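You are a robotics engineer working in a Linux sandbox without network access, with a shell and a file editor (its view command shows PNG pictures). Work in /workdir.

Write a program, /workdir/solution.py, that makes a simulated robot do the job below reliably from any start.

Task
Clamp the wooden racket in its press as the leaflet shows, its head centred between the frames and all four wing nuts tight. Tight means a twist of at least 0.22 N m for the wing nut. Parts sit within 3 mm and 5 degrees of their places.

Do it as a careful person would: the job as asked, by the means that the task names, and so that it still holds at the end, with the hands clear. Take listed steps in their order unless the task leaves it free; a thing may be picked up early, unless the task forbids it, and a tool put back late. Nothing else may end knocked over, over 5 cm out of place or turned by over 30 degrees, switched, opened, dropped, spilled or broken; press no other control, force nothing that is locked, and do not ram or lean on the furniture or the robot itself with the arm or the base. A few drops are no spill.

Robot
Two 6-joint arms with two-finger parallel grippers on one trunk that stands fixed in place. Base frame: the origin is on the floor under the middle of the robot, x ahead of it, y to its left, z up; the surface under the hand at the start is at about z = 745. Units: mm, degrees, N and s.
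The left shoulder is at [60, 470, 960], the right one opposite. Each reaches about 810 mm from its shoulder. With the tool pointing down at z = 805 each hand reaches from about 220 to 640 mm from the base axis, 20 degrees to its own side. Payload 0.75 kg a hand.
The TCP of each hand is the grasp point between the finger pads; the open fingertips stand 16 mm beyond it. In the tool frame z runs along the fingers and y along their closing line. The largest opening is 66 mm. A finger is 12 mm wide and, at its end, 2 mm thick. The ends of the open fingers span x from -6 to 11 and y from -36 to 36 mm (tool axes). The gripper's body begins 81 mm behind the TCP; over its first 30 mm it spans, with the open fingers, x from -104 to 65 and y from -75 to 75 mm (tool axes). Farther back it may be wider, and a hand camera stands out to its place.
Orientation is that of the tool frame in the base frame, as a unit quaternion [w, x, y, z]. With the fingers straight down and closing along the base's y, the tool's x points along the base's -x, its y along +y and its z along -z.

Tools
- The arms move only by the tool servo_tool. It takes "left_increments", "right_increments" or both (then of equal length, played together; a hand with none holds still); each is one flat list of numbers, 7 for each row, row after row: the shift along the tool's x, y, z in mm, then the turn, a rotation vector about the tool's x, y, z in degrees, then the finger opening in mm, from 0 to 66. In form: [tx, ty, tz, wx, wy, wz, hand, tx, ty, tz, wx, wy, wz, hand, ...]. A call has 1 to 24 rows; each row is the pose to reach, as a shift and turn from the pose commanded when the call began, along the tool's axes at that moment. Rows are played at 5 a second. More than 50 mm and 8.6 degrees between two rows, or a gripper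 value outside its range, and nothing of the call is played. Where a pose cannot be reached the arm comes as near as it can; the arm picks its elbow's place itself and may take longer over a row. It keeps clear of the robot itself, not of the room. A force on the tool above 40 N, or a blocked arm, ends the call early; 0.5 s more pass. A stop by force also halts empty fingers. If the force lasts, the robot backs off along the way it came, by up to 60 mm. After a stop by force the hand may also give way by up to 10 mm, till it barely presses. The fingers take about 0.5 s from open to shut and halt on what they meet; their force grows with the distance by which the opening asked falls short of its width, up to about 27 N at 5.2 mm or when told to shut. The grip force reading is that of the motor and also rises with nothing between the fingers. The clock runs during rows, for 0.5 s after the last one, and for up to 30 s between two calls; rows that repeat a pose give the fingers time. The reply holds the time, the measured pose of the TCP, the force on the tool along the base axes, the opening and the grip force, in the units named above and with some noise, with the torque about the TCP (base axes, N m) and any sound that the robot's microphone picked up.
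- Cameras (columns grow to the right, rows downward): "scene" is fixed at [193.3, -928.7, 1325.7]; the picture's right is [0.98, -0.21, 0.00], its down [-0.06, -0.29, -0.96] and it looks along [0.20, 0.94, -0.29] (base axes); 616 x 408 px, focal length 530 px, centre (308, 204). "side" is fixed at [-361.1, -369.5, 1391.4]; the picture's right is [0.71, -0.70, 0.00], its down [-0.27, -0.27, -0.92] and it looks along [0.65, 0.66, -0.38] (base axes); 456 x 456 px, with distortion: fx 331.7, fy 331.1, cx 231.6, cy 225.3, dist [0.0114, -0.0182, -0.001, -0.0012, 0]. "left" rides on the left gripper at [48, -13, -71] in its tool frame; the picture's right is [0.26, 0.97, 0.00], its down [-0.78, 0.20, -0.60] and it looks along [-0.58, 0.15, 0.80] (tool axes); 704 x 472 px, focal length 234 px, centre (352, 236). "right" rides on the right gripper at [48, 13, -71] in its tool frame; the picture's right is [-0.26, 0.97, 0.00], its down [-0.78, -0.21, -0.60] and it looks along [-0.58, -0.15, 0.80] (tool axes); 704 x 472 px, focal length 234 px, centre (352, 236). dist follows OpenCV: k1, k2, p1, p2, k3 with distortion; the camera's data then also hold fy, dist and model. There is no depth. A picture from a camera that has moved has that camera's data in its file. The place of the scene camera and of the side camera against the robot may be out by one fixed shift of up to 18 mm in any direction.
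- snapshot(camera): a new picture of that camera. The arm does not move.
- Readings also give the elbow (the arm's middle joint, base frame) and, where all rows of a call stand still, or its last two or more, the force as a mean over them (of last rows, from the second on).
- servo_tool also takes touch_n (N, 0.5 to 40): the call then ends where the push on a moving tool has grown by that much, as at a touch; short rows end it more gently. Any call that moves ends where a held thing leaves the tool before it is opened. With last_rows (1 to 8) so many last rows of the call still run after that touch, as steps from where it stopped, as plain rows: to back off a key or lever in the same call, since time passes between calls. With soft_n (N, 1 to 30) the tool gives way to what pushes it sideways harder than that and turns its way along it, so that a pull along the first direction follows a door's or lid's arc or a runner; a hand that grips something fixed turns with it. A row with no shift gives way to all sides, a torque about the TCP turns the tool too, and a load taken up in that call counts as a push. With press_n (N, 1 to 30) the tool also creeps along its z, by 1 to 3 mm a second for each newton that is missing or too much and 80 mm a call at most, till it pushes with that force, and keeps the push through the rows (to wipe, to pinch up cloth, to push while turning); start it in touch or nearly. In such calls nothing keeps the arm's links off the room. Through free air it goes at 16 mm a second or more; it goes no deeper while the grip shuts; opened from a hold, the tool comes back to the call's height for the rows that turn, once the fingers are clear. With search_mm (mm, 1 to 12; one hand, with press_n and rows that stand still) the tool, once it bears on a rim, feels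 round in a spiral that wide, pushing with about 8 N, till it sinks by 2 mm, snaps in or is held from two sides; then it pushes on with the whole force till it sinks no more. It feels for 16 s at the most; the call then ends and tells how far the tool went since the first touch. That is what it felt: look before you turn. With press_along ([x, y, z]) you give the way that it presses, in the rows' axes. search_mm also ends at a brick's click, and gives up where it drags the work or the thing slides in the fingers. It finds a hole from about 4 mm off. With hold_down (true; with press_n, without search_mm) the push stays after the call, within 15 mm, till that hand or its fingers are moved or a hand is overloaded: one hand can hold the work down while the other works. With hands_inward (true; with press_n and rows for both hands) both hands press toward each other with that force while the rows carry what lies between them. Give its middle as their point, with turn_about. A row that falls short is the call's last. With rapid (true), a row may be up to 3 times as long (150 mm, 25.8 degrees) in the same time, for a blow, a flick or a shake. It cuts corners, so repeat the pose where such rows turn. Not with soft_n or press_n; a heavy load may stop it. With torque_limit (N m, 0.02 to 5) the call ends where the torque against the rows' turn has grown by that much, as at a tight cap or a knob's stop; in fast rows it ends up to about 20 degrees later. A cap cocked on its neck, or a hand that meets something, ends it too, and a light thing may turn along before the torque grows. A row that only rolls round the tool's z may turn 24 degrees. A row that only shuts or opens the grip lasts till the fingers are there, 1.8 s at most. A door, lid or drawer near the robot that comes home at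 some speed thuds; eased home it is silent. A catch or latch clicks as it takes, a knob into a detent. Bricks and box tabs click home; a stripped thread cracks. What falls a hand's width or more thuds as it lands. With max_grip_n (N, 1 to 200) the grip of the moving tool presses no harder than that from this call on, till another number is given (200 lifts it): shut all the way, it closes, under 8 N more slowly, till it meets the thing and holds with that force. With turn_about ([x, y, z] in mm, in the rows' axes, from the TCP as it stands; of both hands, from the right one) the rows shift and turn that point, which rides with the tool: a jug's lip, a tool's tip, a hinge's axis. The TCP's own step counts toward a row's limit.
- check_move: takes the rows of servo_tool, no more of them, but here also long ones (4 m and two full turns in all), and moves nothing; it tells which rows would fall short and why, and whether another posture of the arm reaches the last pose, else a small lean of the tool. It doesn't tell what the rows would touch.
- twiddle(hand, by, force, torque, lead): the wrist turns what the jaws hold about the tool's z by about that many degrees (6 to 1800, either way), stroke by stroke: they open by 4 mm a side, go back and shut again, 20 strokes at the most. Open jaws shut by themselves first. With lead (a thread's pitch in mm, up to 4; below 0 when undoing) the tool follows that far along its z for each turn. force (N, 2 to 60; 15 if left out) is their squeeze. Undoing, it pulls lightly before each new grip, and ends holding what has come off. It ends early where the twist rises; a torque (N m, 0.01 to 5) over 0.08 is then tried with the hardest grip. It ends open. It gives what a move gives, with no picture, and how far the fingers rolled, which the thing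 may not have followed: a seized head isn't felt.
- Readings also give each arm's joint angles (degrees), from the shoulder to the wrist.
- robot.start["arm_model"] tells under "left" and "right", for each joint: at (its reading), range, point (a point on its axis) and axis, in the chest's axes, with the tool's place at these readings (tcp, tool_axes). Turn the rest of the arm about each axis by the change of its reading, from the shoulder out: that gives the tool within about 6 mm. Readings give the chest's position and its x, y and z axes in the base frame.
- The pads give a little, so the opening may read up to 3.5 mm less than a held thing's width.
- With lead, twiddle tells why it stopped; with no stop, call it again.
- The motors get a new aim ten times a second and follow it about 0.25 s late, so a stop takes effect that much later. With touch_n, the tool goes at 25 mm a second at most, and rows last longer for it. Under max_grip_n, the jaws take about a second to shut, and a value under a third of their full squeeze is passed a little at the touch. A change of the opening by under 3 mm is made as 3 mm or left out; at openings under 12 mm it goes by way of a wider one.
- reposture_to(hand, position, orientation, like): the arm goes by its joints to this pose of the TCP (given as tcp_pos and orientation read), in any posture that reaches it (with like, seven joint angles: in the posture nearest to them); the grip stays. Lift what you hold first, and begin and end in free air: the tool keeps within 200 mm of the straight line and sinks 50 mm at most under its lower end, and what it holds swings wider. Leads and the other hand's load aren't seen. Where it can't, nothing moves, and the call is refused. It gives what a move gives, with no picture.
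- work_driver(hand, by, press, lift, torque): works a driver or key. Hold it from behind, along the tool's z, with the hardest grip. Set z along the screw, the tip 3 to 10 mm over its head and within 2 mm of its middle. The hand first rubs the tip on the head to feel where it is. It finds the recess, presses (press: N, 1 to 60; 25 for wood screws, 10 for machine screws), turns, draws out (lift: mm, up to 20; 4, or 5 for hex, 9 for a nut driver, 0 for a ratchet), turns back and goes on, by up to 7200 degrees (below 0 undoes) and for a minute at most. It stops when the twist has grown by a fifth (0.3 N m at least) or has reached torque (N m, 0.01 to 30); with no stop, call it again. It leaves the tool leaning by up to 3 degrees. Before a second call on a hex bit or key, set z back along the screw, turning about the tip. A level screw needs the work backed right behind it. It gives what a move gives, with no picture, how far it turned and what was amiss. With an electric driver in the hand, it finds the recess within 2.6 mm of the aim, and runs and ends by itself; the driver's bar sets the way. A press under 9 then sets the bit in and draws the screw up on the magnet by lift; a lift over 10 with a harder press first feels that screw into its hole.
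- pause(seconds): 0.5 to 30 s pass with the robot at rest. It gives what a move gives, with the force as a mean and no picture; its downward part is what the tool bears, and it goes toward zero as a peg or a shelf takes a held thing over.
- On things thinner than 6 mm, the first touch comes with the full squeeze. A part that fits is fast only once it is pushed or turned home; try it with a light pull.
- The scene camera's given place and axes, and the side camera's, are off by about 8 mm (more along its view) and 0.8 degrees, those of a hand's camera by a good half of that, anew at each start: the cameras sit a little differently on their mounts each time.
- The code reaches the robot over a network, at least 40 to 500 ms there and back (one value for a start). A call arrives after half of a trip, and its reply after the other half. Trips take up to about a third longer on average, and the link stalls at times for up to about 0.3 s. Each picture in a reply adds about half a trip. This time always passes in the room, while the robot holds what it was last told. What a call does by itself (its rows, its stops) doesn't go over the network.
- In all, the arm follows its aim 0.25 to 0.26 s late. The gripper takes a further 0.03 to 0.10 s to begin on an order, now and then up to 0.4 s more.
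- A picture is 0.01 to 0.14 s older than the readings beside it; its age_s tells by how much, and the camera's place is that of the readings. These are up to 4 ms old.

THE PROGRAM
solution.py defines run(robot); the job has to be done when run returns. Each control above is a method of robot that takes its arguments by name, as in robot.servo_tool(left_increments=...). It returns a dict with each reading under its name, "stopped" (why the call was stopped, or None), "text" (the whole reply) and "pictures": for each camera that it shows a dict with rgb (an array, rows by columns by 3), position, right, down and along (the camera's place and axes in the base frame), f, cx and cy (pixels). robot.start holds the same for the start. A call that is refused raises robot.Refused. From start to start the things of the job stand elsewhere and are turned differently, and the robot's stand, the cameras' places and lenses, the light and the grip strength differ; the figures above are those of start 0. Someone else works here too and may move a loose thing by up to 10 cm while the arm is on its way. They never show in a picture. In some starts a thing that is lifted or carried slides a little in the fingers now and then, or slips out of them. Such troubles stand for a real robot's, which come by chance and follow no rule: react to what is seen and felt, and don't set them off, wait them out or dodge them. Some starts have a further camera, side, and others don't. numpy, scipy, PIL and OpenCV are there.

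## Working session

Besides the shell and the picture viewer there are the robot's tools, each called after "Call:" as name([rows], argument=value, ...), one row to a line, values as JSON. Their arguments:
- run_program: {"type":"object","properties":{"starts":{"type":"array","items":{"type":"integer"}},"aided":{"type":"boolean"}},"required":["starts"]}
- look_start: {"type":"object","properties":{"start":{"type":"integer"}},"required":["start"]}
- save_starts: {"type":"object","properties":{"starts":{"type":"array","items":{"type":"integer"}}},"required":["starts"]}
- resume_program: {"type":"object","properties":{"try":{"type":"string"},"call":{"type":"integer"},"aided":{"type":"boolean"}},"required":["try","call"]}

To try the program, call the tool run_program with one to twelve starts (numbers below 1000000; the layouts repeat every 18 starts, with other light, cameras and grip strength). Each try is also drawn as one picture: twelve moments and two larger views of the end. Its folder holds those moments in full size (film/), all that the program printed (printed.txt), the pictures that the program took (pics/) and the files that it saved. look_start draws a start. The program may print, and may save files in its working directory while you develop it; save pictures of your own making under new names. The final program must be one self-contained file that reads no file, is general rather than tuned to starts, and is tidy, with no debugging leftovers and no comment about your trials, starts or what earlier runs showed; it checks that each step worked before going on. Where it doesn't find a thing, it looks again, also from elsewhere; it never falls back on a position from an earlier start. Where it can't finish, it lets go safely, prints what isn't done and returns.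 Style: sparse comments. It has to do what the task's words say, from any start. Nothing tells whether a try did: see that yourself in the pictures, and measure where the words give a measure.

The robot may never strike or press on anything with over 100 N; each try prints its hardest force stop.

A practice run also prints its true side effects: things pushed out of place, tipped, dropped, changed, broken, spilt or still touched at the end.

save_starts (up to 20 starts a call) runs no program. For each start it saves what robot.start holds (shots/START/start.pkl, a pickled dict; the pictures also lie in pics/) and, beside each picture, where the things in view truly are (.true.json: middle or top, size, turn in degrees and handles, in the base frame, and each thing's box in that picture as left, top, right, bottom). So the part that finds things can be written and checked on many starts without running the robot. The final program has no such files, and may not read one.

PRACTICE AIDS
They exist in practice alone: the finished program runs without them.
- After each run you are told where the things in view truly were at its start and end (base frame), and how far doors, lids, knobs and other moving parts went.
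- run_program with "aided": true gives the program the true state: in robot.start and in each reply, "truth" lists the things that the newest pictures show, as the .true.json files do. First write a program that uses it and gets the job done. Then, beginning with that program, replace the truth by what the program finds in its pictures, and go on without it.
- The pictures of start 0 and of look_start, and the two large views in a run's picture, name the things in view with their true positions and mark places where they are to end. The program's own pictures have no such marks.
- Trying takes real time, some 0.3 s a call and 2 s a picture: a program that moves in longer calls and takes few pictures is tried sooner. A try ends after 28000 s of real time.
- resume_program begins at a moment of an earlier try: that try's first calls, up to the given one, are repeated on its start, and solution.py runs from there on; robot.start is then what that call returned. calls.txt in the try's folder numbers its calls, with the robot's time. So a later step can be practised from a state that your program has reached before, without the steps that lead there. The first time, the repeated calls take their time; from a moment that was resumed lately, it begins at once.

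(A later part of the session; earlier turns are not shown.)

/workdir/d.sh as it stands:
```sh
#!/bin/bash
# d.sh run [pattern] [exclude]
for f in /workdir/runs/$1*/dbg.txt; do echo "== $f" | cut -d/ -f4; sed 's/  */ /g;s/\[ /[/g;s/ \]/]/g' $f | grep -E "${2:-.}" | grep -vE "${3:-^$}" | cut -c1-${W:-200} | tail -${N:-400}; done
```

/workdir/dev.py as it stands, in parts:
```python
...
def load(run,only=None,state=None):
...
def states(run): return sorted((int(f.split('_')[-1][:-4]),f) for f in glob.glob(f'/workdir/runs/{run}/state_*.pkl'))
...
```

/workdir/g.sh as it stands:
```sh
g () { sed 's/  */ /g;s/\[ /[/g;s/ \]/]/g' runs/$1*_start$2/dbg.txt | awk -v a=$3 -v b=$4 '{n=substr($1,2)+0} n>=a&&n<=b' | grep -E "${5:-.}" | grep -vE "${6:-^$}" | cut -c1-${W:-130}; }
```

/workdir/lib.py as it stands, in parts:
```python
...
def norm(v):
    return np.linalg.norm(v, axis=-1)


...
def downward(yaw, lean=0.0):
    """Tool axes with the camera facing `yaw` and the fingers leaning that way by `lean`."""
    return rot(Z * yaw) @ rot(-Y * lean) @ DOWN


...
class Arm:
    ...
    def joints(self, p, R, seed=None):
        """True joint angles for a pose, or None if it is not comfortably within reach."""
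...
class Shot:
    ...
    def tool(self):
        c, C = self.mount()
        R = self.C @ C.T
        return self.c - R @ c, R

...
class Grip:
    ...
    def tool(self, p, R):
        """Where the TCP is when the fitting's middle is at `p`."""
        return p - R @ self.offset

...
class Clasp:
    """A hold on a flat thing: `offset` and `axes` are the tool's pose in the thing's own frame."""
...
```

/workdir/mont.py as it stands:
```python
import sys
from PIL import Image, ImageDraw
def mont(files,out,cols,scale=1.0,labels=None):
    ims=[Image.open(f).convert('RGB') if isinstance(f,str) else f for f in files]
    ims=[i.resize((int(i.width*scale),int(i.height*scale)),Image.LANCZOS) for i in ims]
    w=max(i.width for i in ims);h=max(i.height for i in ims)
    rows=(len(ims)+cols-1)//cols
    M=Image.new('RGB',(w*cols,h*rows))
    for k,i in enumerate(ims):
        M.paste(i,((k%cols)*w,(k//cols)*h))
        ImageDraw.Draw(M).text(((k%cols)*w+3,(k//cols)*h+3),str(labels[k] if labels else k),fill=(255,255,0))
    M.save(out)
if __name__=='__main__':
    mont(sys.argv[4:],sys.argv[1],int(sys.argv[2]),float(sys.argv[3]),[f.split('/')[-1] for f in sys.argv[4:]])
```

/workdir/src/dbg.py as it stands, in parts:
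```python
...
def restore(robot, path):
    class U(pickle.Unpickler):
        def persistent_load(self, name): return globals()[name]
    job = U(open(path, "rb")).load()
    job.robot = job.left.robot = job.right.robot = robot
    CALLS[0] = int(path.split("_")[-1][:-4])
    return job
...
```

Call:
run_program(starts=[0,2,3,5,7,9,10,12,13,16,17,4], aided=true)

```text
start 0: the program ran to its end; ended at 2104 s after 1225 calls; force stops 0; side effects: none; picture: runs/036_start0/film.png
truly, at the start (base frame, mm): studded press frame middle [531.0, 320.0, 768.0], turned -90.0 degrees; wooden racket middle [381.0, 436.0, 756.0], turned -90.0 degrees; top press frame middle [630.0, 680.0, 759.0], turned -89.0 degrees; black spacer middle [511.0, 23.0, 750.0], turned -54.0 degrees; steel washer middle [376.0, 42.0, 763.0], turned 87.0 degrees; black spacer middle [328.0, 27.0, 759.0], turned 45.0 degrees; steel washer middle [372.0, -14.0, 763.0], turned 87.0 degrees; black spacer middle [505.0, -34.0, 750.0], turned -88.0 degrees; steel washer middle [369.0, -69.0, 763.0], turned 87.0 degrees; black spacer middle [532.0, -111.0, 750.0], turned -14.0 degrees; steel washer middle [366.0, -125.0, 763.0], turned 87.0 degrees; wing nut middle [433.0, 39.0, 764.0], turned 177.0 degrees; wing nut middle [430.0, -17.0, 764.0], turned 177.0 degrees; wing nut middle [427.0, -73.0, 764.0], turned 177.0 degrees; wing nut middle [443.0, -137.0, 761.0], turned -76.0 degrees; fittings board middle [371.0, -41.0, 753.0], turned -93.0 degrees
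truly, at the end (base frame, mm): studded press frame middle [541.0, 323.0, 768.0], turned -95.0 degrees; wooden racket middle [525.0, 118.0, 760.0], turned -94.0 degrees; top press frame middle [540.0, 325.0, 780.0], turned -95.0 degrees; black spacer middle [455.0, 450.0, 760.0], turned -51.0 degrees; steel washer middle [649.0, 431.0, 777.0], turned 165.0 degrees; black spacer middle [650.0, 431.0, 760.0], turned 96.0 degrees; steel washer middle [454.0, 451.0, 777.0], turned 172.0 degrees; black spacer middle [607.0, 198.0, 760.0], turned -42.0 degrees; steel washer middle [606.0, 199.0, 777.0], turned -66.0 degrees; black spacer middle [454.0, 213.0, 760.0], turned 38.0 degrees; steel washer middle [452.0, 214.0, 777.0], turned 120.0 degrees; wing nut middle [650.0, 432.0, 788.0], turned 109.0 degrees; wing nut middle [455.0, 450.0, 788.0], turned -174.0 degrees; wing nut middle [606.0, 199.0, 789.0], turned 7.0 degrees; wing nut middle [453.0, 213.0, 789.0], turned -108.0 degrees; white butt cap middle [521.0, -489.0, 760.0], turned -90.0 degrees

start 2: the program ran to its end; ended at 2432 s after 1344 calls; force stops 0; side effects: none; picture: runs/036_start2/film.png
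truly, at the start (base frame, mm): studded press frame middle [510.0, 258.0, 768.0], turned -91.0 degrees; wooden racket middle [362.0, 376.0, 756.0], turned -91.0 degrees; top press frame middle [698.0, 599.0, 759.0], turned -80.0 degrees; black spacer middle [319.0, -180.0, 759.0], turned -130.0 degrees; steel washer middle [357.0, -10.0, 763.0], turned 91.0 degrees; black spacer middle [485.0, -100.0, 750.0], turned -60.0 degrees; steel washer middle [358.0, -66.0, 763.0], turned 91.0 degrees; black spacer middle [487.0, -20.0, 750.0], turned 152.0 degrees; steel washer middle [360.0, -122.0, 763.0], turned 91.0 degrees; black spacer middle [522.0, -143.0, 750.0], turned -120.0 degrees; steel washer middle [361.0, -178.0, 763.0], turned 91.0 degrees; wing nut middle [418.0, -22.0, 761.0], turned 145.0 degrees; wing nut middle [416.0, -64.0, 764.0], turned -179.0 degrees; wing nut middle [418.0, -120.0, 764.0], turned -179.0 degrees; wing nut middle [419.0, -176.0, 764.0], turned -179.0 degrees; fittings board middle [359.0, -94.0, 753.0], turned -89.0 degrees
truly, at the end (base frame, mm): studded press frame middle [514.0, 261.0, 768.0], turned -94.0 degrees; wooden racket middle [505.0, 57.0, 760.0], turned -93.0 degrees; top press frame middle [515.0, 262.0, 780.0], turned -94.0 degrees; black spacer middle [425.0, 386.0, 760.0], turned -54.0 degrees; steel washer middle [620.0, 372.0, 777.0], turned -49.0 degrees; black spacer middle [583.0, 138.0, 760.0], turned -17.0 degrees; steel washer middle [425.0, 387.0, 777.0], turned 176.0 degrees; black spacer middle [621.0, 372.0, 760.0], turned -176.0 degrees; steel washer middle [582.0, 139.0, 777.0], turned 116.0 degrees; black spacer middle [429.0, 149.0, 760.0], turned -73.0 degrees; steel washer middle [428.0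, 150.0, 777.0], turned 123.0 degrees; wing nut middle [582.0, 138.0, 789.0], turned 9.0 degrees; wing nut middle [620.0, 372.0, 788.0], turned -73.0 degrees; wing nut middle [425.0, 386.0, 788.0], turned 10.0 degrees; wing nut middle [429.0, 149.0, 789.0], turned 64.0 degrees; red scrap tray middle [541.0, -425.0, 759.0], turned -90.0 degrees

start 3: the program ran to its end; ended at 1090 s after 472 calls; force stops 0; side effects: none; picture: runs/036_start3/film.png
truly, at the start (base frame, mm): studded press frame middle [470.0, 164.0, 768.0], turned -91.0 degrees; wooden racket middle [322.0, 283.0, 756.0], turned -91.0 degrees; top press frame middle [601.0, 472.0, 759.0], turned -99.0 degrees; black spacer middle [285.0, -167.0, 759.0], turned -18.0 degrees; steel washer middle [331.0, -127.0, 763.0], turned 93.0 degrees; black spacer middle [426.0, -128.0, 759.0], turned 64.0 degrees; steel washer middle [334.0, -183.0, 763.0], turned 93.0 degrees; black spacer middle [281.0, -268.0, 759.0], turned 124.0 degrees; steel washer middle [337.0, -239.0, 763.0], turned 93.0 degrees; black spacer middle [477.0, -181.0, 750.0], turned 49.0 degrees; steel washer middle [340.0, -295.0, 763.0], turned 93.0 degrees; wing nut middle [389.0, -124.0, 764.0], turned -177.0 degrees; wing nut middle [392.0, -180.0, 764.0], turned -177.0 degrees; wing nut middle [395.0, -236.0, 764.0], turned -177.0 degrees; wing nut middle [398.0, -292.0, 764.0], turned -177.0 degrees; fittings board middle [336.0, -211.0, 753.0], turned -87.0 degrees
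truly, at the end (base frame, mm): studded press frame middle [475.0, 157.0, 768.0], turned -91.0 degrees; wooden racket middle [327.0, 283.0, 756.0], turned -93.0 degrees; top press frame middle [601.0, 472.0, 759.0], turned -99.0 degrees; black spacer middle [575.0, 274.0, 760.0], turned 22.0 degrees; steel washer middle [337.0, -130.0, 763.0], turned 92.0 degrees; black spacer middle [379.0, 277.0, 760.0], turned 135.0 degrees; steel washer middle [339.0, -186.0, 763.0], turned 91.0 degrees; black spacer middle [282.0, -270.0, 759.0], turned 123.0 degrees; steel washer middle [340.0, -242.0, 763.0], turned 92.0 degrees; black spacer middle [360.0, -10.0, 750.0], turned 76.0 degrees; steel washer middle [342.0, -298.0, 763.0], turned 91.0 degrees; wing nut middle [396.0, -129.0, 764.0], turned -173.0 degrees; wing nut middle [397.0, -185.0, 764.0], turned -178.0 degrees; wing nut middle [398.0, -241.0, 764.0], turned -179.0 degrees; wing nut middle [400.0, -297.0, 764.0], turned -178.0 degrees; fittings board middle [340.0, -215.0, 753.0], turned -88.0 degrees
Gave up, as the left hand cannot reach [543.  34. 813.]. Not done: the spacers, the racket, the top frame, the washers, the wing nuts, tightening, sliding the press back, the last check.

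start 5: the program ran to its end; ended at 2238 s after 1271 calls; force stops 0; side effects: none; picture: runs/036_start5/film.png
truly, at the start (base frame, mm): studded press frame middle [471.0, 312.0, 768.0], turned -91.0 degrees; wooden racket middle [324.0, 432.0, 756.0], turned -91.0 degrees; top press frame middle [571.0, 635.0, 759.0], turned -90.0 degrees; black spacer middle [290.0, 29.0, 759.0], turned 3.0 degrees; steel washer middle [326.0, 39.0, 763.0], turned 90.0 degrees; black spacer middle [462.0, 15.0, 750.0], turned -136.0 degrees; steel washer middle [326.0, -17.0, 763.0], turned 90.0 degrees; black spacer middle [279.0, -15.0, 759.0], turned -156.0 degrees; steel washer middle [326.0, -73.0, 763.0], turned 90.0 degrees; black spacer middle [467.0, -45.0, 750.0], turned 99.0 degrees; steel washer middle [326.0, -129.0, 763.0], turned 90.0 degrees; wing nut middle [406.0, 33.0, 761.0], turned -134.0 degrees; wing nut middle [402.0, -27.0, 761.0], turned 113.0 degrees; wing nut middle [384.0, -73.0, 764.0], turned 180.0 degrees; wing nut middle [384.0, -129.0, 764.0], turned 180.0 degrees; fittings board middle [326.0, -45.0, 753.0], turned -90.0 degrees
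truly, at the end (base frame, mm): studded press frame middle [476.0, 317.0, 768.0], turned -94.0 degrees; wooden racket middle [458.0, 113.0, 760.0], turned -94.0 degrees; top press frame middle [475.0, 318.0, 780.0], turned -94.0 degrees; black spacer middle [581.0, 428.0, 760.0], turned 68.0 degrees; steel washer middle [582.0, 429.0, 777.0], turned 168.0 degrees; black spacer middle [544.0, 195.0, 760.0], turned -135.0 degrees; steel washer middle [386.0, 443.0, 777.0], turned 168.0 degrees; black spacer middle [386.0, 442.0, 760.0], turned -108.0 degrees; steel washer middle [544.0, 195.0, 777.0], turned 146.0 degrees; black spacer middle [390.0, 206.0, 760.0], turned 88.0 degrees; steel washer middle [390.0, 206.0, 777.0], turned 92.0 degrees; wing nut middle [387.0, 442.0, 788.0], turned -9.0 degrees; wing nut middle [391.0, 205.0, 789.0], turned 58.0 degrees; wing nut middle [582.0, 428.0, 788.0], turned -77.0 degrees; wing nut middle [544.0, 194.0, 789.0], turned -3.0 degrees; red scrap tray middle [491.0, -375.0, 759.0], turned -90.0 degrees

start 7: the program ran to its end; ended at 614 s after 274 calls; force stops 0; side effects: none; picture: runs/036_start7/film.png
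truly, at the start (base frame, mm): studded press frame middle [510.0, 311.0, 768.0], turned -90.0 degrees; wooden racket middle [360.0, 426.0, 756.0], turned -90.0 degrees; top press frame middle [714.0, 633.0, 759.0], turned -92.0 degrees; black spacer middle [317.0, -4.0, 759.0], turned -20.0 degrees; steel washer middle [374.0, 23.0, 763.0], turned 94.0 degrees; black spacer middle [534.0, -55.0, 750.0], turned -81.0 degrees; steel washer middle [378.0, -33.0, 763.0], turned 94.0 degrees; black spacer middle [345.0, -114.0, 759.0], turned 107.0 degrees; steel washer middle [382.0, -89.0, 763.0], turned 94.0 degrees; black spacer middle [325.0, -54.0, 759.0], turned -146.0 degrees; steel washer middle [386.0, -144.0, 763.0], turned 94.0 degrees; wing nut middle [416.0, 13.0, 761.0], turned 151.0 degrees; wing nut middle [436.0, -28.0, 764.0], turned -176.0 degrees; wing nut middle [440.0, -84.0, 764.0], turned -176.0 degrees; wing nut middle [444.0, -140.0, 764.0], turned -176.0 degrees; fittings board middle [380.0, -61.0, 753.0], turned -86.0 degrees
truly, at the end (base frame, mm): studded press frame middle [511.0, 312.0, 768.0], turned -90.0 degrees; wooden racket middle [509.0, 106.0, 760.0], turned -90.0 degrees; top press frame middle [714.0, 633.0, 759.0], turned -92.0 degrees; black spacer middle [610.0, 430.0, 760.0], turned 39.0 degrees; steel washer middle [374.0, 23.0, 763.0], turned 94.0 degrees; black spacer middle [433.0, 195.0, 760.0], turned -46.0 degrees; steel washer middle [378.0, -33.0, 763.0], turned 94.0 degrees; black spacer middle [588.0, 194.0, 760.0], turned 139.0 degrees; steel washer middle [382.0, -89.0, 763.0], turned 94.0 degrees; black spacer middle [414.0, 431.0, 760.0], turned -93.0 degrees; steel washer middle [386.0, -145.0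, 763.0], turned 94.0 degrees; wing nut middle [418.0, 12.0, 761.0], turned 151.0 degrees; wing nut middle [436.0, -28.0, 764.0], turned -176.0 degrees; wing nut middle [440.0, -84.0, 764.0], turned -176.0 degrees; wing nut middle [444.0, -140.0, 764.0], turned -176.0 degrees; white butt cap middle [521.0, -489.0, 760.0], turned -90.0 degrees
Gave up, as the top frame is out of reach. Not done: the top frame, the washers, the wing nuts, tightening, sliding the press back, the last check.

start 9: the program ran to its end; ended at 2279 s after 1251 calls; force stops 0; side effects: none; picture: runs/036_start9/film.png
truly, at the start (base frame, mm): studded press frame middle [524.0, 266.0, 768.0], turned -89.0 degrees; wooden racket middle [373.0, 380.0, 756.0], turned -89.0 degrees; top press frame middle [638.0, 607.0, 759.0], turned -80.0 degrees; black spacer middle [475.0, -22.0, 755.0], turned 124.0 degrees; steel washer middle [373.0, -21.0, 763.0], turned 95.0 degrees; black spacer middle [318.0, -64.0, 759.0], turned 109.0 degrees; steel washer middle [378.0, -77.0, 763.0], turned 95.0 degrees; black spacer middle [518.0, -38.0, 750.0], turned 86.0 degrees; steel washer middle [383.0, -133.0, 763.0], turned 95.0 degrees; black spacer middle [328.0, -194.0, 759.0], turned 95.0 degrees; steel washer middle [388.0, -189.0, 763.0], turned 95.0 degrees; wing nut middle [431.0, -16.0, 764.0], turned -175.0 degrees; wing nut middle [444.0, -74.0, 761.0], turned 56.0 degrees; wing nut middle [441.0, -128.0, 764.0], turned -175.0 degrees; wing nut middle [465.0, -176.0, 761.0], turned -47.0 degrees; fittings board middle [381.0, -105.0, 753.0], turned -85.0 degrees
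truly, at the end (base frame, mm): studded press frame middle [522.0, 269.0, 768.0], turned -92.0 degrees; wooden racket middle [513.0, 63.0, 760.0], turned -92.0 degrees; top press frame middle [521.0, 270.0, 780.0], turned -92.0 degrees; black spacer middle [441.0, 154.0, 760.0], turned -123.0 degrees; steel washer middle [625.0, 383.0, 777.0], turned -174.0 degrees; black spacer middle [626.0, 383.0, 760.0], turned 156.0 degrees; steel washer middle [429.0, 391.0, 777.0], turned 146.0 degrees; black spacer middle [429.0, 391.0, 760.0], turned 149.0 degrees; steel washer middle [594.0, 148.0, 777.0], turned 144.0 degrees; black spacer middle [595.0, 148.0, 760.0], turned 65.0 degrees; steel washer middle [440.0, 155.0, 777.0], turned 134.0 degrees; wing nut middle [625.0, 383.0, 788.0], turned -53.0 degrees; wing nut middle [595.0, 148.0, 789.0], turned -159.0 degrees; wing nut middle [429.0, 391.0, 788.0], turned 9.0 degrees; wing nut middle [441.0, 154.0, 789.0], turned -107.0 degrees; red scrap tray middle [541.0, -425.0, 759.0], turned -90.0 degrees

start 10: the program ran to its end; ended at 952 s after 486 calls; force stops 0; side effects: none; picture: runs/036_start10/film.png
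truly, at the start (base frame, mm): studded press frame middle [531.0, 153.0, 768.0], turned -90.0 degrees; wooden racket middle [381.0, 269.0, 756.0], turned -90.0 degrees; top press frame middle [663.0, 498.0, 759.0], turned -78.0 degrees; black spacer middle [517.0, -195.0, 750.0], turned -41.0 degrees; steel washer middle [376.0, -111.0, 763.0], turned 90.0 degrees; black spacer middle [316.0, -167.0, 759.0], turned 90.0 degrees; steel washer middle [376.0, -167.0, 763.0], turned 90.0 degrees; black spacer middle [496.0, -110.0, 750.0], turned 109.0 degrees; steel washer middle [376.0, -223.0, 763.0], turned 90.0 degrees; black spacer middle [316.0, -279.0, 759.0], turned 90.0 degrees; steel washer middle [376.0, -279.0, 763.0], turned 90.0 degrees; wing nut middle [434.0, -111.0, 764.0], turned -180.0 degrees; wing nut middle [451.0, -185.0, 761.0], turned 116.0 degrees; wing nut middle [434.0, -223.0, 764.0], turned -180.0 degrees; wing nut middle [434.0, -279.0, 764.0], turned -180.0 degrees; fittings board middle [376.0, -195.0, 753.0], turned -90.0 degrees
truly, at the end (base frame, mm): studded press frame middle [533.0, 151.0, 768.0], turned -90.0 degrees; wooden racket middle [381.0, 269.0, 756.0], turned -90.0 degrees; top press frame middle [663.0, 498.0, 759.0], turned -78.0 degrees; black spacer middle [315.0, 31.0, 750.0], turned -12.0 degrees; steel washer middle [376.0, -111.0, 763.0], turned 90.0 degrees; black spacer middle [631.0, 269.0, 760.0], turned 148.0 degrees; steel washer middle [376.0, -167.0, 763.0], turned 90.0 degrees; black spacer middle [436.0, 270.0, 760.0], turned 160.0 degrees; steel washer middle [376.0, -223.0, 763.0], turned 90.0 degrees; black spacer middle [610.0, 33.0, 760.0], turned 173.0 degrees; steel washer middle [376.0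, -279.0, 763.0], turned 90.0 degrees; wing nut middle [434.0, -111.0, 764.0], turned -180.0 degrees; wing nut middle [450.0, -183.0, 761.0], turned 116.0 degrees; wing nut middle [434.0, -223.0, 764.0], turned -180.0 degrees; wing nut middle [434.0, -279.0, 764.0], turned -180.0 degrees; fittings board middle [376.0, -195.0, 753.0], turned -90.0 degrees
Gave up, as the left hand cannot reach [444.  29. 780.]. Not done: the spacers, the racket, the top frame, the washers, the wing nuts, tightening, sliding the press back, the last check.

start 12: the program ran to its end; ended at 2203 s after 1326 calls; force stops 0; side effects: none; picture: runs/036_start12/film.png
truly, at the start (base frame, mm): studded press frame middle [531.0, 270.0, 768.0], turned -90.0 degrees; wooden racket middle [381.0, 386.0, 756.0], turned -90.0 degrees; top press frame middle [651.0, 590.0, 759.0], turned -96.0 degrees; black spacer middle [316.0, -11.0, 759.0], turned 90.0 degrees; steel washer middle [376.0, -11.0, 763.0], turned 90.0 degrees; black spacer middle [480.0, -38.0, 754.0], turned -162.0 degrees; steel washer middle [376.0, -67.0, 763.0], turned 90.0 degrees; black spacer middle [534.0, -161.0, 750.0], turned 143.0 degrees; steel washer middle [376.0, -123.0, 763.0], turned 90.0 degrees; black spacer middle [316.0, -179.0, 759.0], turned 90.0 degrees; steel washer middle [376.0, -179.0, 763.0], turned 90.0 degrees; wing nut middle [434.0, -11.0, 764.0], turned -180.0 degrees; wing nut middle [434.0, -67.0, 764.0], turned -180.0 degrees; wing nut middle [421.0, -101.0, 761.0], turned -10.0 degrees; wing nut middle [434.0, -179.0, 764.0], turned -180.0 degrees; fittings board middle [376.0, -95.0, 753.0], turned -90.0 degrees
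truly, at the end (base frame, mm): studded press frame middle [533.0, 272.0, 768.0], turned -92.0 degrees; wooden racket middle [527.0, 66.0, 760.0], turned -92.0 degrees; top press frame middle [532.0, 273.0, 780.0], turned -92.0 degrees; black spacer middle [634.0, 386.0, 760.0], turned 116.0 degrees; steel washer middle [634.0, 386.0, 777.0], turned 167.0 degrees; black spacer middle [605.0, 151.0, 760.0], turned -44.0 degrees; steel washer middle [438.0, 393.0, 777.0], turned 163.0 degrees; black spacer middle [452.0, 157.0, 760.0], turned -178.0 degrees; steel washer middle [605.0, 152.0, 777.0], turned 123.0 degrees; black spacer middle [438.0, 393.0, 760.0], turned 151.0 degrees; steel washer middle [451.0, 157.0, 777.0], turned 124.0 degrees; wing nut middle [635.0, 386.0, 788.0], turned -59.0 degrees; wing nut middle [439.0, 393.0, 788.0], turned -173.0 degrees; wing nut middle [452.0, 156.0, 789.0], turned -114.0 degrees; wing nut middle [606.0, 151.0, 789.0], turned 2.0 degrees; red scrap tray middle [541.0, -425.0, 759.0], turned -90.0 degrees

start 13: the program ran to its end; ended at 2817 s after 1346 calls; force stops 0; side effects: none; picture: runs/036_start13/film.png
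truly, at the start (base frame, mm): studded press frame middle [458.0, 218.0, 768.0], turned -89.0 degrees; wooden racket middle [307.0, 333.0, 756.0], turned -89.0 degrees; top press frame middle [598.0, 540.0, 759.0], turned -74.0 degrees; black spacer middle [427.0, -67.0, 755.0], turned 15.0 degrees; steel washer middle [326.0, -61.0, 763.0], turned 90.0 degrees; black spacer middle [480.0, -94.0, 750.0], turned 161.0 degrees; steel washer middle [326.0, -117.0, 763.0], turned 90.0 degrees; black spacer middle [281.0, -130.0, 759.0], turned -175.0 degrees; steel washer middle [326.0, -173.0, 763.0], turned 90.0 degrees; black spacer middle [475.0, -148.0, 750.0], turned 176.0 degrees; steel washer middle [326.0, -229.0, 763.0], turned 90.0 degrees; wing nut middle [384.0, -61.0, 764.0], turned -180.0 degrees; wing nut middle [375.0, -135.0, 761.0], turned -126.0 degrees; wing nut middle [384.0, -173.0, 764.0], turned 180.0 degrees; wing nut middle [376.0, -238.0, 761.0], turned -89.0 degrees; fittings board middle [326.0, -145.0, 753.0], turned -90.0 degrees
truly, at the end (base frame, mm): studded press frame middle [461.0, 223.0, 768.0], turned -92.0 degrees; wooden racket middle [455.0, 17.0, 760.0], turned -92.0 degrees; top press frame middle [461.0, 224.0, 780.0], turned -92.0 degrees; black spacer middle [381.0, 107.0, 760.0], turned 56.0 degrees; steel washer middle [562.0, 338.0, 777.0], turned 171.0 degrees; black spacer middle [367.0, 343.0, 760.0], turned -150.0 degrees; steel washer middle [367.0, 344.0, 777.0], turned 146.0 degrees; black spacer middle [563.0, 337.0, 760.0], turned -120.0 degrees; steel washer middle [535.0, 102.0, 777.0], turned 175.0 degrees; black spacer middle [535.0, 102.0, 760.0], turned -142.0 degrees; steel washer middle [380.0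, 108.0, 777.0], turned 121.0 degrees; wing nut middle [563.0, 338.0, 788.0], turned -74.0 degrees; wing nut middle [535.0, 103.0, 789.0], turned -172.0 degrees; wing nut middle [367.0, 344.0, 788.0], turned 5.0 degrees; wing nut middle [381.0, 107.0, 789.0], turned -121.0 degrees; red scrap tray middle [491.0, -475.0, 759.0], turned -90.0 degrees

start 16: the program ran to its end; ended at 2367 s after 1399 calls; force stops 0; side effects: none; picture: runs/036_start16/film.png
truly, at the start (base frame, mm): studded press frame middle [531.0, 220.0, 768.0], turned -90.0 degrees; wooden racket middle [381.0, 336.0, 756.0], turned -90.0 degrees; top press frame middle [663.0, 570.0, 759.0], turned -97.0 degrees; black spacer middle [515.0, -144.0, 750.0], turned 127.0 degrees; steel washer middle [377.0, -73.0, 763.0], turned 87.0 degrees; black spacer middle [472.0, -185.0, 755.0], turned 78.0 degrees; steel washer middle [374.0, -129.0, 763.0], turned 87.0 degrees; black spacer middle [318.0, -80.0, 759.0], turned -132.0 degrees; steel washer middle [371.0, -185.0, 763.0], turned 87.0 degrees; black spacer middle [519.0, -65.0, 750.0], turned -114.0 degrees; steel washer middle [368.0, -241.0, 763.0], turned 87.0 degrees; wing nut middle [435.0, -77.0, 764.0], turned 177.0 degrees; wing nut middle [432.0, -132.0, 764.0], turned 177.0 degrees; wing nut middle [429.0, -188.0, 764.0], turned 177.0 degrees; wing nut middle [426.0, -244.0, 764.0], turned 177.0 degrees; fittings board middle [372.0, -157.0, 753.0], turned -93.0 degrees
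truly, at the end (base frame, mm): studded press frame middle [525.0, 221.0, 768.0], turned -94.0 degrees; wooden racket middle [514.0, 16.0, 760.0], turned -93.0 degrees; top press frame middle [525.0, 222.0, 780.0], turned -94.0 degrees; steel washer middle [630.0, 332.0, 777.0], turned -64.0 degrees; steel washer middle [435.0, 345.0, 777.0], turned 130.0 degrees; steel washer middle [593.0, 98.0, 777.0], turned 146.0 degrees; steel washer middle [440.0, 108.0, 777.0], turned 112.0 degrees; wing nut middle [631.0, 332.0, 788.0], turned -67.0 degrees; wing nut middle [435.0, 345.0, 788.0], turned -43.0 degrees; wing nut middle [594.0, 98.0, 789.0], turned 19.0 degrees; wing nut middle [440.0, 108.0, 789.0], turned 71.0 degrees; red scrap tray middle [541.0, -475.0, 759.0], turned -90.0 degrees; fittings board middle [371.0, -157.0, 753.0], turned -93.0 degrees

start 17: the program ran to its end; ended at 2620 s after 1373 calls; force stops 0; side effects: none; picture: runs/036_start17/film.png
truly, at the start (base frame, mm): studded press frame middle [520.0, 214.0, 768.0], turned -89.0 degrees; wooden racket middle [369.0, 328.0, 756.0], turned -89.0 degrees; top press frame middle [683.0, 524.0, 759.0], turned -76.0 degrees; black spacer middle [512.0, -161.0, 750.0], turned -23.0 degrees; steel washer middle [376.0, -61.0, 763.0], turned 90.0 degrees; black spacer middle [318.0, -140.0, 759.0], turned 62.0 degrees; steel washer middle [376.0, -117.0, 763.0], turned 90.0 degrees; black spacer middle [323.0, -213.0, 759.0], turned 75.0 degrees; steel washer middle [376.0, -173.0, 763.0], turned 90.0 degrees; black spacer middle [512.0, -119.0, 750.0], turned 90.0 degrees; steel washer middle [376.0, -229.0, 763.0], turned 90.0 degrees; wing nut middle [424.0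, -80.0, 761.0], turned 0.0 degrees; wing nut middle [425.0, -134.0, 761.0], turned 108.0 degrees; wing nut middle [434.0, -173.0, 764.0], turned 180.0 degrees; wing nut middle [434.0, -229.0, 764.0], turned 180.0 degrees; fittings board middle [376.0, -145.0, 753.0], turned -90.0 degrees
truly, at the end (base frame, mm): studded press frame middle [520.0, 217.0, 768.0], turned -93.0 degrees; wooden racket middle [510.0, 12.0, 760.0], turned -92.0 degrees; top press frame middle [519.0, 218.0, 780.0], turned -93.0 degrees; black spacer middle [437.0, 103.0, 760.0], turned 24.0 degrees; steel washer middle [625.0, 330.0, 777.0], turned -179.0 degrees; black spacer middle [625.0, 329.0, 760.0], turned 104.0 degrees; steel washer middle [429.0, 340.0, 777.0], turned 124.0 degrees; black spacer middle [429.0, 340.0, 760.0], turned 130.0 degrees; steel washer middle [590.0, 95.0, 777.0], turned 135.0 degrees; black spacer middle [591.0, 94.0, 760.0], turned 87.0 degrees; steel washer middle [436.0, 104.0, 777.0], turned 128.0 degrees; wing nut middle [429.0, 340.0, 788.0], turned -173.0 degrees; wing nut middle [437.0, 103.0, 789.0], turned -110.0 degrees; wing nut middle [625.0, 329.0, 788.0], turned -66.0 degrees; wing nut middle [591.0, 95.0, 789.0], turned 24.0 degrees; red scrap tray middle [541.0, -475.0, 759.0], turned -90.0 degrees

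start 4: the program ran to its end; ended at 2177 s after 1268 calls; force stops 0; side effects: none; picture: runs/036_start4/film.png
truly, at the start (base frame, mm): studded press frame middle [481.0, 209.0, 768.0], turned -91.0 degrees; wooden racket middle [333.0, 327.0, 756.0], turned -91.0 degrees; top press frame middle [632.0, 547.0, 759.0], turned -114.0 degrees; black spacer middle [284.0, -79.0, 759.0], turned 46.0 degrees; steel washer middle [326.0, -61.0, 763.0], turned 90.0 degrees; black spacer middle [428.0, -219.0, 755.0], turned -98.0 degrees; steel washer middle [326.0, -117.0, 763.0], turned 90.0 degrees; black spacer middle [427.0, -114.0, 754.0], turned -79.0 degrees; steel washer middle [326.0, -173.0, 763.0], turned 90.0 degrees; black spacer middle [278.0, -117.0, 759.0], turned 7.0 degrees; steel washer middle [326.0, -229.0, 763.0], turned 90.0 degrees; wing nut middle [369.0, -57.0, 761.0], turned -101.0 degrees; wing nut middle [384.0, -117.0, 764.0], turned -180.0 degrees; wing nut middle [384.0, -173.0, 764.0], turned -180.0 degrees; wing nut middle [384.0, -229.0, 764.0], turned -180.0 degrees; fittings board middle [326.0, -145.0, 753.0], turned -90.0 degrees
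truly, at the end (base frame, mm): studded press frame middle [484.0, 210.0, 768.0], turned -91.0 degrees; wooden racket middle [481.0, 5.0, 760.0], turned -90.0 degrees; top press frame middle [483.0, 212.0, 780.0], turned -91.0 degrees; black spacer middle [584.0, 326.0, 760.0], turned 107.0 degrees; steel washer middle [583.0, 327.0, 777.0], turned 170.0 degrees; black spacer middle [406.0, 93.0, 760.0], turned 28.0 degrees; steel washer middle [387.0, 330.0, 777.0], turned 120.0 degrees; black spacer middle [560.0, 92.0, 760.0], turned 105.0 degrees; steel washer middle [559.0, 91.0, 777.0], turned 119.0 degrees; black spacer middle [387.0, 329.0, 760.0], turned 26.0 degrees; steel washer middle [404.0, 93.0, 777.0], turned 113.0 degrees; wing nut middle [388.0, 330.0, 788.0], turned -9.0 degrees; wing nut middle [584.0, 327.0, 788.0], turned -75.0 degrees; wing nut middle [559.0, 91.0, 789.0], turned 35.0 degrees; wing nut middle [405.0, 93.0, 789.0], turned 58.0 degrees; red scrap tray middle [491.0, -475.0, 759.0], turned -90.0 degrees
```

```bash
cd /workdir && cp -r src src_036 && W=170 ./d.sh 036 'TROUBLE|unmoved|TEXT' 'stopped: torque|torque against' | cut -c1-150 | head -120
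```

```text
036_start0
[216] unmoved racket [1. 0. 0.1]
[240] unmoved top frame [1. 0. 0.]
[896] TEXT servo_tool stopped in row 12 (left hand): the torque grew by the amount asked; the commanded pose is now the measured one
[944] TEXT servo_tool stopped in row 10 (left hand): the torque grew by the amount asked; the commanded pose is now the measured one
[1006] TEXT servo_tool stopped in row 5 (left hand): the torque grew by the amount asked; the commanded pose is now the measured one
[1052] TEXT servo_tool stopped in row 16 (left hand): the torque grew by the amount asked; the commanded pose is now the measured one
[1078] TEXT servo_tool stopped in row 3 (left hand): the torque grew by the amount asked; the commanded pose is now the measured one
[1101] TEXT servo_tool stopped in row 4 (left hand): the torque grew by the amount asked; the commanded pose is now the measured one
[1124] TEXT servo_tool stopped in row 4 (left hand): the torque grew by the amount asked; the commanded pose is now the measured one
[1176] TEXT servo_tool stopped in row 4 (left hand): the torque grew by the amount asked; the commanded pose is now the measured one
036_start10
[260] TROUBLE slip_on the left hand cannot reach [445. 26. 780.]
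[315] TROUBLE slip_on the left hand cannot reach [446. 26. 779.]
[377] TROUBLE slip_on the left hand cannot reach [447. 27. 780.]
[424] TROUBLE slip_on the left hand cannot reach [444. 28. 781.]
[475] TROUBLE slip_on the left hand cannot reach [444. 29. 780.]
036_start12
[200] TROUBLE slip_on the spacer is no longer there
[273] unmoved racket [1. 0. 0.5]
[303] unmoved top frame [1. 0. 0.]
[1090] TEXT servo_tool stopped in row 17 (left hand): the torque grew by the amount asked; the commanded pose is now the measured one
[1159] TEXT servo_tool stopped in row 17 (left hand): the torque grew by the amount asked; the commanded pose is now the measured one
036_start13
[239] unmoved racket [1. 0. 0.]
[284] unmoved top frame [1. 0. 0.]
[742] TEXT servo_tool stopped in row 4 (left hand): the held thing left the tool; the commanded pose is now the measured one
[897] TEXT servo_tool stopped in row 10 (left hand): the torque grew by the amount asked; the commanded pose is now the measured one
[1000] TEXT servo_tool stopped in row 16 (left hand): the torque grew by the amount asked; the commanded pose is now the measured one
[1179] TEXT servo_tool stopped in row 16 (left hand): the torque grew by the amount asked; the commanded pose is now the measured one
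[1207] TEXT servo_tool stopped in row 3 (left hand): the torque grew by the amount asked; the commanded pose is now the measured one
036_start16
[267] unmoved racket [0. 0. 0.]
[315] unmoved top frame [1. 0. 0.]
[1066] TEXT servo_tool stopped in row 8 (left hand): the torque grew by the amount asked; the commanded pose is now the measured one
[1126] TEXT servo_tool stopped in row 13 (left hand): the torque grew by the amount asked; the commanded pose is now the measured one
[1188] TEXT servo_tool stopped in row 8 (left hand): the torque grew by the amount asked; the commanded pose is now the measured one
[1239] TEXT servo_tool stopped in row 19 (left hand): the torque grew by the amount asked; the commanded pose is now the measured one
[1257] TEXT servo_tool stopped in row 4 (left hand): the torque grew by the amount asked; the commanded pose is now the measured one
[1283] TEXT servo_tool stopped in row 3 (left hand): the torque grew by the amount asked; the commanded pose is now the measured one
[1304] TEXT servo_tool stopped in row 4 (left hand): the torque grew by the amount asked; the commanded pose is now the measured one
[1322] TEXT servo_tool stopped in row 3 (left hand): the torque grew by the amount asked; the commanded pose is now the measured one
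[1344] TEXT servo_tool stopped in row 4 (left hand): the torque grew by the amount asked; the commanded pose is now the measured one
036_start17
[257] unmoved racket [1. 0. 0.]
[322] unmoved top frame [1. 0. 0.]
[1029] TEXT servo_tool stopped in row 8 (left hand): the torque grew by the amount asked; the commanded pose is now the measured one
[1083] TEXT servo_tool stopped in row 8 (left hand): the torque grew by the amount asked; the commanded pose is now the measured one
[1163] TEXT servo_tool stopped in row 5 (left hand): the torque grew by the amount asked; the commanded pose is now the measured one
[1213] TEXT servo_tool stopped in row 18 (left hand): the torque grew by the amount asked; the commanded pose is now the measured one
[1235] TEXT servo_tool stopped in row 3 (left hand): the torque grew by the amount asked; the commanded pose is now the measured one
[1257] TEXT servo_tool stopped in row 4 (left hand): the torque grew by the amount asked; the commanded pose is now the measured one
[1322] TEXT servo_tool stopped in row 3 (left hand): the torque grew by the amount asked; the commanded pose is now the measured one
036_start2
[235] unmoved racket [0. 0. 0.]
[278] unmoved top frame [1. 0. 0.]
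[1010] TEXT servo_tool stopped in row 9 (left hand): the torque grew by the amount asked; the commanded pose is now the measured one
[1065] TEXT servo_tool stopped in row 11 (left hand): the torque grew by the amount asked; the commanded pose is now the measured one
[1115] TEXT servo_tool stopped in row 20 (left hand): the torque grew by the amount asked; the commanded pose is now the measured one
[1128] TEXT servo_tool stopped in row 3 (left hand): the torque grew by the amount asked; the commanded pose is now the measured one
[1173] TEXT servo_tool stopped in row 17 (left hand): the torque grew by the amount asked; the commanded pose is now the measured one
[1199] TEXT servo_tool stopped in row 4 (left hand): the torque grew by the amount asked; the commanded pose is now the measured one
[1224] TEXT servo_tool stopped in row 4 (left hand): the torque grew by the amount asked; the commanded pose is now the measured one
[1242] TEXT servo_tool stopped in row 4 (left hand): the torque grew by the amount asked; the commanded pose is now the measured one
[1290] TEXT servo_tool stopped in row 3 (left hand): the torque grew by the amount asked; the commanded pose is now the measured one
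036_start3
[131] TROUBLE slip_on something is in the way of the spacer
[266] TROUBLE slip_on the left hand cannot reach [540. 36. 782.]
[315] TROUBLE slip_on the left hand cannot reach [541. 35. 803.]
[366] TROUBLE slip_on the left hand cannot reach [541. 36. 803.]
[417] TROUBLE slip_on the left hand cannot reach [541. 36. 802.]
[461] TROUBLE slip_on the left hand cannot reach [543. 34. 813.]
036_start4
[218] unmoved racket [0. 0. 0.]
[247] unmoved top frame [1. 0. 0.]
[696] TROUBLE start_nut the wing nut is no longer there
[966] TEXT servo_tool stopped in row 9 (left hand): the torque grew by the amount asked; the commanded pose is now the measured one
[1014] TEXT servo_tool stopped in row 13 (left hand): the torque grew by the amount asked; the commanded pose is now the measured one
[1123] TEXT servo_tool stopped in row 16 (left hand): the torque grew by the amount asked; the commanded pose is now the measured one
036_start5
[195] unmoved racket [1. 0. 0.]
[223] unmoved top frame [1. 0. 0.]
[1116] TEXT servo_tool stopped in row 16 (left hand): the torque grew by the amount asked; the commanded pose is now the measured one
[1254] TEXT servo_tool stopped in row 3 (left hand): the torque grew by the amount asked; the commanded pose is now the measured one
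036_start7
[161] TEXT servo_tool stopped in row 6 (right hand): the held thing left the tool; the commanded pose is now the measured one
[161] TROUBLE slip_on the right arm was stopped: stopped in row 6 (right hand): the held thing left the tool; the commanded pose is now the measured o
[226] unmoved racket [1. 0. 0.2]
[248] TROUBLE fit_top the top frame is out of reach
[254] TROUBLE fit_top the top frame is out of reach
[260] TROUBLE fit_top the top frame is out of reach
[266] TROUBLE fit_top the top frame is out of reach
[272] TROUBLE fit_top the top frame is out of reach
036_start9
[231] unmoved racket [1. 0. 0.5]
[259] unmoved top frame [1. 0. 0.]
[949] TEXT servo_tool stopped in row 10 (left hand): the torque grew by the amount asked; the commanded pose is now the measured one
[995] TEXT servo_tool stopped in row 14 (left hand): the torque grew by the amount asked; the commanded pose is now the measured one
[1054] TEXT servo_tool stopped in row 7 (left hand): the torque grew by the amount asked; the commanded pose is now the measured one
[1094] TEXT servo_tool stopped in row 18 (left hand): the torque grew by the amount asked; the commanded pose is now the measured one
[1114] TEXT servo_tool stopped in row 4 (left hand): the torque grew by the amount asked; the commanded pose is now the measured one
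[1139] TEXT servo_tool stopped in row 4 (left hand): the torque grew by the amount asked; the commanded pose is now the measured one
[1157] TEXT servo_tool stopped in row 3 (left hand): the torque grew by the amount asked; the commanded pose is now the measured one
[1180] TEXT servo_tool stopped in row 3 (left hand): the torque grew by the amount asked; the commanded pose is now the measured one
[1200] TEXT servo_tool stopped in row 4 (left hand): the torque grew by the amount asked; the commanded pose is now the measured one
```

```bash
cd /workdir && . ./g.sh; echo S10; g 036 10 215 262 . 'track|candidate' | tail -32; echo S3; g 036 3 118 133 . 'track|candidate'; g 036 3 225 268 . 'track|candidate' | tail -32; echo S7; g 036 7 150 200 . 'track|candidate' | head -24;  g 036 7 235 250
```

```text
S10
[215] held spacer 16.90 [0.41] [-0.68 -0.45 -0.27]
[221] spacer [1.31 -1.52 0.] 0.50
[221] spacer [2.58 -1.97 0.] 0.47
[221] sighted [2.49 -1.85 -0.67] 0.71
[221] CHECKPOINT 3 slip_on clock 393.00 cpu 17.59
[226] close spacer [508.7 -201.3 749.75] [-0.51 -0.67 0.] 0.00 0.81 grip right 30.00 0
[230] shut [-1.49 1.66 0.1] 16.70
[232] held spacer 16.70 [0.77] [-0.48 -0.11 -0.27]
[232] restage spacer [305. 30. 750.95] 0.00 0.00
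[240] staged [0.25 -0.88 -1.2] 0.00 0.58
[245] close spacer [304.64 29.32 749.75] [-0.62 0.2 0.] 0.00 0.80 grip left 300.00 0
[249] shut [0.65 -0.4 -0.25] 16.70
[251] held spacer 16.70 [0.83] [-0.1 -0.06 -0.05]
[256] held spacer 16.70 [0.85] [-0. -0.02 0.]
[256] stud [3.41 -2.69 0.] 0.25
[256] stud [3.5 -3.64 0.] 0.47
[256] sighted [2.95 -3.46 -1.09] 0.23
[260] onto spacer 3 0 [-0.38 0.1 2.03] [-0.03 -0.67 -9.06]
[260] TROUBLE slip_on the left hand cannot reach [445. 26. 780.]
S3
[118] close spacer [418.67 -136.8 758.75] [-0.94 4.52 9.] 0.00 0.73 grip right 285.00 0
[122] close spacer [424.04 -135.14 749.75] [5.37 1.65 -9.] 0.00 0.79 grip right 30.00 0
[131] TROUBLE slip_on something is in the way of the spacer
[228] close spacer [346.91 -13.68 749.75] [-2.62 1.19 0.] 0.00 0.81 grip left 300.00 18
[234] shut [0.16 0.89 -0.52] 16.50
[236] held spacer 16.50 [0.77] [1.39 -0.26 0.76]
[241] held spacer 16.50 [0.67] [-0.03 -0.28 0.01]
[241] stud [-0.7 -0.77 0.] 0.45
[241] stud [-0.73 0.38 0.] 0.54
[241] sighted [-0.25 -0.9 -1.29] 0.39
[247] onto spacer 2 0 [-0.53 0.25 1.84] [4.18 0.09 1.99]
[252] held spacer 16.70 [0.64] [-0.36 -0.19 -0.17]
[252] stud [3.81 -3.97 0.] 0.56
[252] stud [3.12 -2.46 0.] 0.61
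[252] sighted [3.69 -3.91 -1.05] 1.07
[256] onto spacer 2 0 [0.48 0.16 4.94] [2.98 0.12 1.84]
[266] onto spacer 2 -1.40 [-0.02 -0.04 3.97] [1.85 0.17 -5.12]
[266] TROUBLE slip_on the left hand cannot reach [540. 36. 782.]
S7
[156] shut [4.96 -2.84 1.87] 16.80
[158] held spacer 16.80 [0.88] [-1.36 -0.28 -0.66]
[158] restage spacer [320. 0. 759.95] 0.00 18.00
[161] TEXT servo_tool stopped in row 6 (right hand): the held thing left the tool; the commanded pose is now the measured one
[161] TROUBLE slip_on the right arm was stopped: stopped in row 6 (right hand): the held thing left the tool; the commanded pose i
[173] scan win[422 10 761]/90:0.62 win[448 -143 764]/0:0.56 was[386 -91 764]/0:0.67 was[391 -148 764]/0:0.66 was[381 -35 764]/0:0.
[180] scan win[440 -31 764]/0:0.54 win[447 -143 764]/0:0.54 was[386 -92 764]/0:0.66 was[382 -35 764]/0:0.66 was[378 21 764]/0:0.65
[187] scan was[382 -35 764]/0:0.66 was[378 21 764]/0:0.65 spa[318 -5 759]/0:0.64 win[444 -86 764]/0:0.59 win[448 -142 764]/0:0.56 
[191] close spacer [318.63 -4.38 758.75] [0.59 0.84 0.] 0.00 0.78 grip left 300.00 0
[195] shut [1.12 -1.02 -0.2] 16.40
[197] held spacer 16.40 [0.8] [-0.74 -0.06 -0.4]
[242] track Frame [516.46 310.79 -0.46] [0.27 0.1 0.05] 0.75 [0.09 0.09 0.05]
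[242] track Racket [515.83 310.45 -0.22] [0.56 0.5 0.17] 0.73 [0.1 0.14 0.09]
[242] together [0.73 0.77] [0.04 0.13 -0.82 0. -0.16 -1.36] (627 435)
[242] REL [516.12 311.09 -0.46] racket [-0.58 -0.55 0.23] TRUE [-1.19 -1.31]
[242] racket [-0.59 -0.55 0.23] [0.26 0.59 0.17]
[242] CHECKPOINT 5 fit_racket clock 542.20 cpu 37.68
[244] track Frame [515.9 310.35 -0.43] [-0.23 -0.73 0.02] 0.67 [0.09 0.11 0.06]
[246] candidate TopFrame [720. 632. -2.02] 0.84
[246] track TopFrame [719.65 632.08 -2.] [-0.35 0.08 0.01] 0.97 [0.08 0.1 0.06]
[248] track TopFrame [719.35 632. -2.04] [-0.3 -0.08 -0.04] 0.95 [0.07 0.08 0.05]
[248] TROUBLE fit_top the top frame is out of reach
[250] track Frame [516.11 310.28 -0.48] [0.21 -0.08 -0.04] 0.66 [0.09 0.11 0.06]
```

```bash
cd /workdir && python3 -c "
from dev import *
job=restore(None,states('036_start7')[-1][1]); b=job.bench; L=job.left
print(L.shoulder,b.top.place,b.frame.place,L.chain.low,L.chain.high)
for lean in range(15,42,3):
    c=Clasp(L,b.top,np.array([0,0,21.]),downward(0,lean),25,7-lean/15)
    out=[]
    for pose in (b.top.pose(),b.frame.pose()):
        p,R=c.tool(*pose)
        out+=[round(norm(p-200*R[:,2]-L.shoulder)),L.joints(p,R),L.joints(p+70*Z,R) is not None]
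    print(lean,*out)
"; python3 - <<'E'
import json,glob,numpy as np
for s in range(18):
    t=json.load(open(glob.glob(f'/workdir/shots/{s}/pics/*scene*.true.json')[0]))
    t=t if isinstance(t,list) else t.get('things',t)
    print(s,[(x['name'][:3],np.round(x['centre'][:2]).tolist(),x.get('turn',x.get('yaw'))) for x in t if 'press frame' in x['name']])
E
```

```text
[ 59.9  469.9  957.91] [719.22 631.75  -2.06] [515.92 310.49  -0.46] [-175. -104.    2. -175. -105. -175.] [175.  70. 178. 175. 126. 175.]
15 630 None False 435 [ 21.43  33.76  99.36 -10.06  33.32  28.66] True
18 620 None False 425 [ 21.94  32.78 102.04 -13.83  29.15  32.56] True
21 610 None False 415 [ 22.47  31.95 104.62 -18.9   25.12  37.79] True
24 600 None False 406 [ 23.01  31.27 107.09 -25.92  21.35  45.01] True
27 590 None True 397 [ 23.57  30.75 109.44 -35.85  18.03  55.17] True
30 581 None True 388 [ 24.14  30.4  111.68 -49.79  15.47  69.4 ] True
33 572 [-16.86  60.98  49.61  16.03  38.91 -28.8 ] True 379 [ 24.71  30.22 113.78 -67.82  14.16  87.75] True
36 563 [-17.17  59.28  54.31  20.16  33.57 -32.94] True 371 [ 25.3   30.22 115.76 -87.32  14.47 107.61] True
39 555 [-17.48  57.97  58.37  25.61  28.71 -38.4 ] True 363 [  25.89   30.4   117.6  -104.2    16.34  124.89] True
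0 [('stu', [531.0, 320.0], -90.0), ('top', [630.0, 680.0], -89.0)]
1 [('stu', [535.0, 168.0], -89.0), ('top', [700.0, 502.0], -101.0)]
2 [('stu', [510.0, 258.0], -91.0), ('top', [698.0, 599.0], -80.0)]
3 [('stu', [470.0, 164.0], -91.0), ('top', [601.0, 472.0], -99.0)]
4 [('stu', [481.0, 209.0], -91.0), ('top', [632.0, 547.0], -114.0)]
5 [('stu', [471.0, 312.0], -91.0), ('top', [571.0, 635.0], -90.0)]
6 [('stu', [431.0, 370.0], -90.0), ('top', [571.0, 723.0], -76.0)]
7 [('stu', [510.0, 311.0], -90.0), ('top', [714.0, 633.0], -92.0)]
8 [('stu', [470.0, 359.0], -89.0), ('top', [591.0, 729.0], -82.0)]
9 [('stu', [524.0, 266.0], -89.0), ('top', [638.0, 607.0], -80.0)]
10 [('stu', [531.0, 153.0], -90.0), ('top', [663.0, 498.0], -78.0)]
11 [('stu', [469.0, 317.0], -89.0), ('top', [593.0, 636.0], -89.0)]
12 [('stu', [531.0, 270.0], -90.0), ('top', [651.0, 590.0], -96.0)]
13 [('stu', [458.0, 218.0], -89.0), ('top', [598.0, 540.0], -74.0)]
14 [('stu', [462.0, 210.0], -90.0), ('top', [571.0, 535.0], -90.0)]
15 [('stu', [519.0, 257.0], -90.0), ('top', [693.0, 570.0], -89.0)]
16 [('stu', [531.0, 220.0], -90.0), ('top', [663.0, 570.0], -97.0)]
17 [('stu', [520.0, 214.0], -89.0), ('top', [683.0, 524.0], -76.0)]
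```

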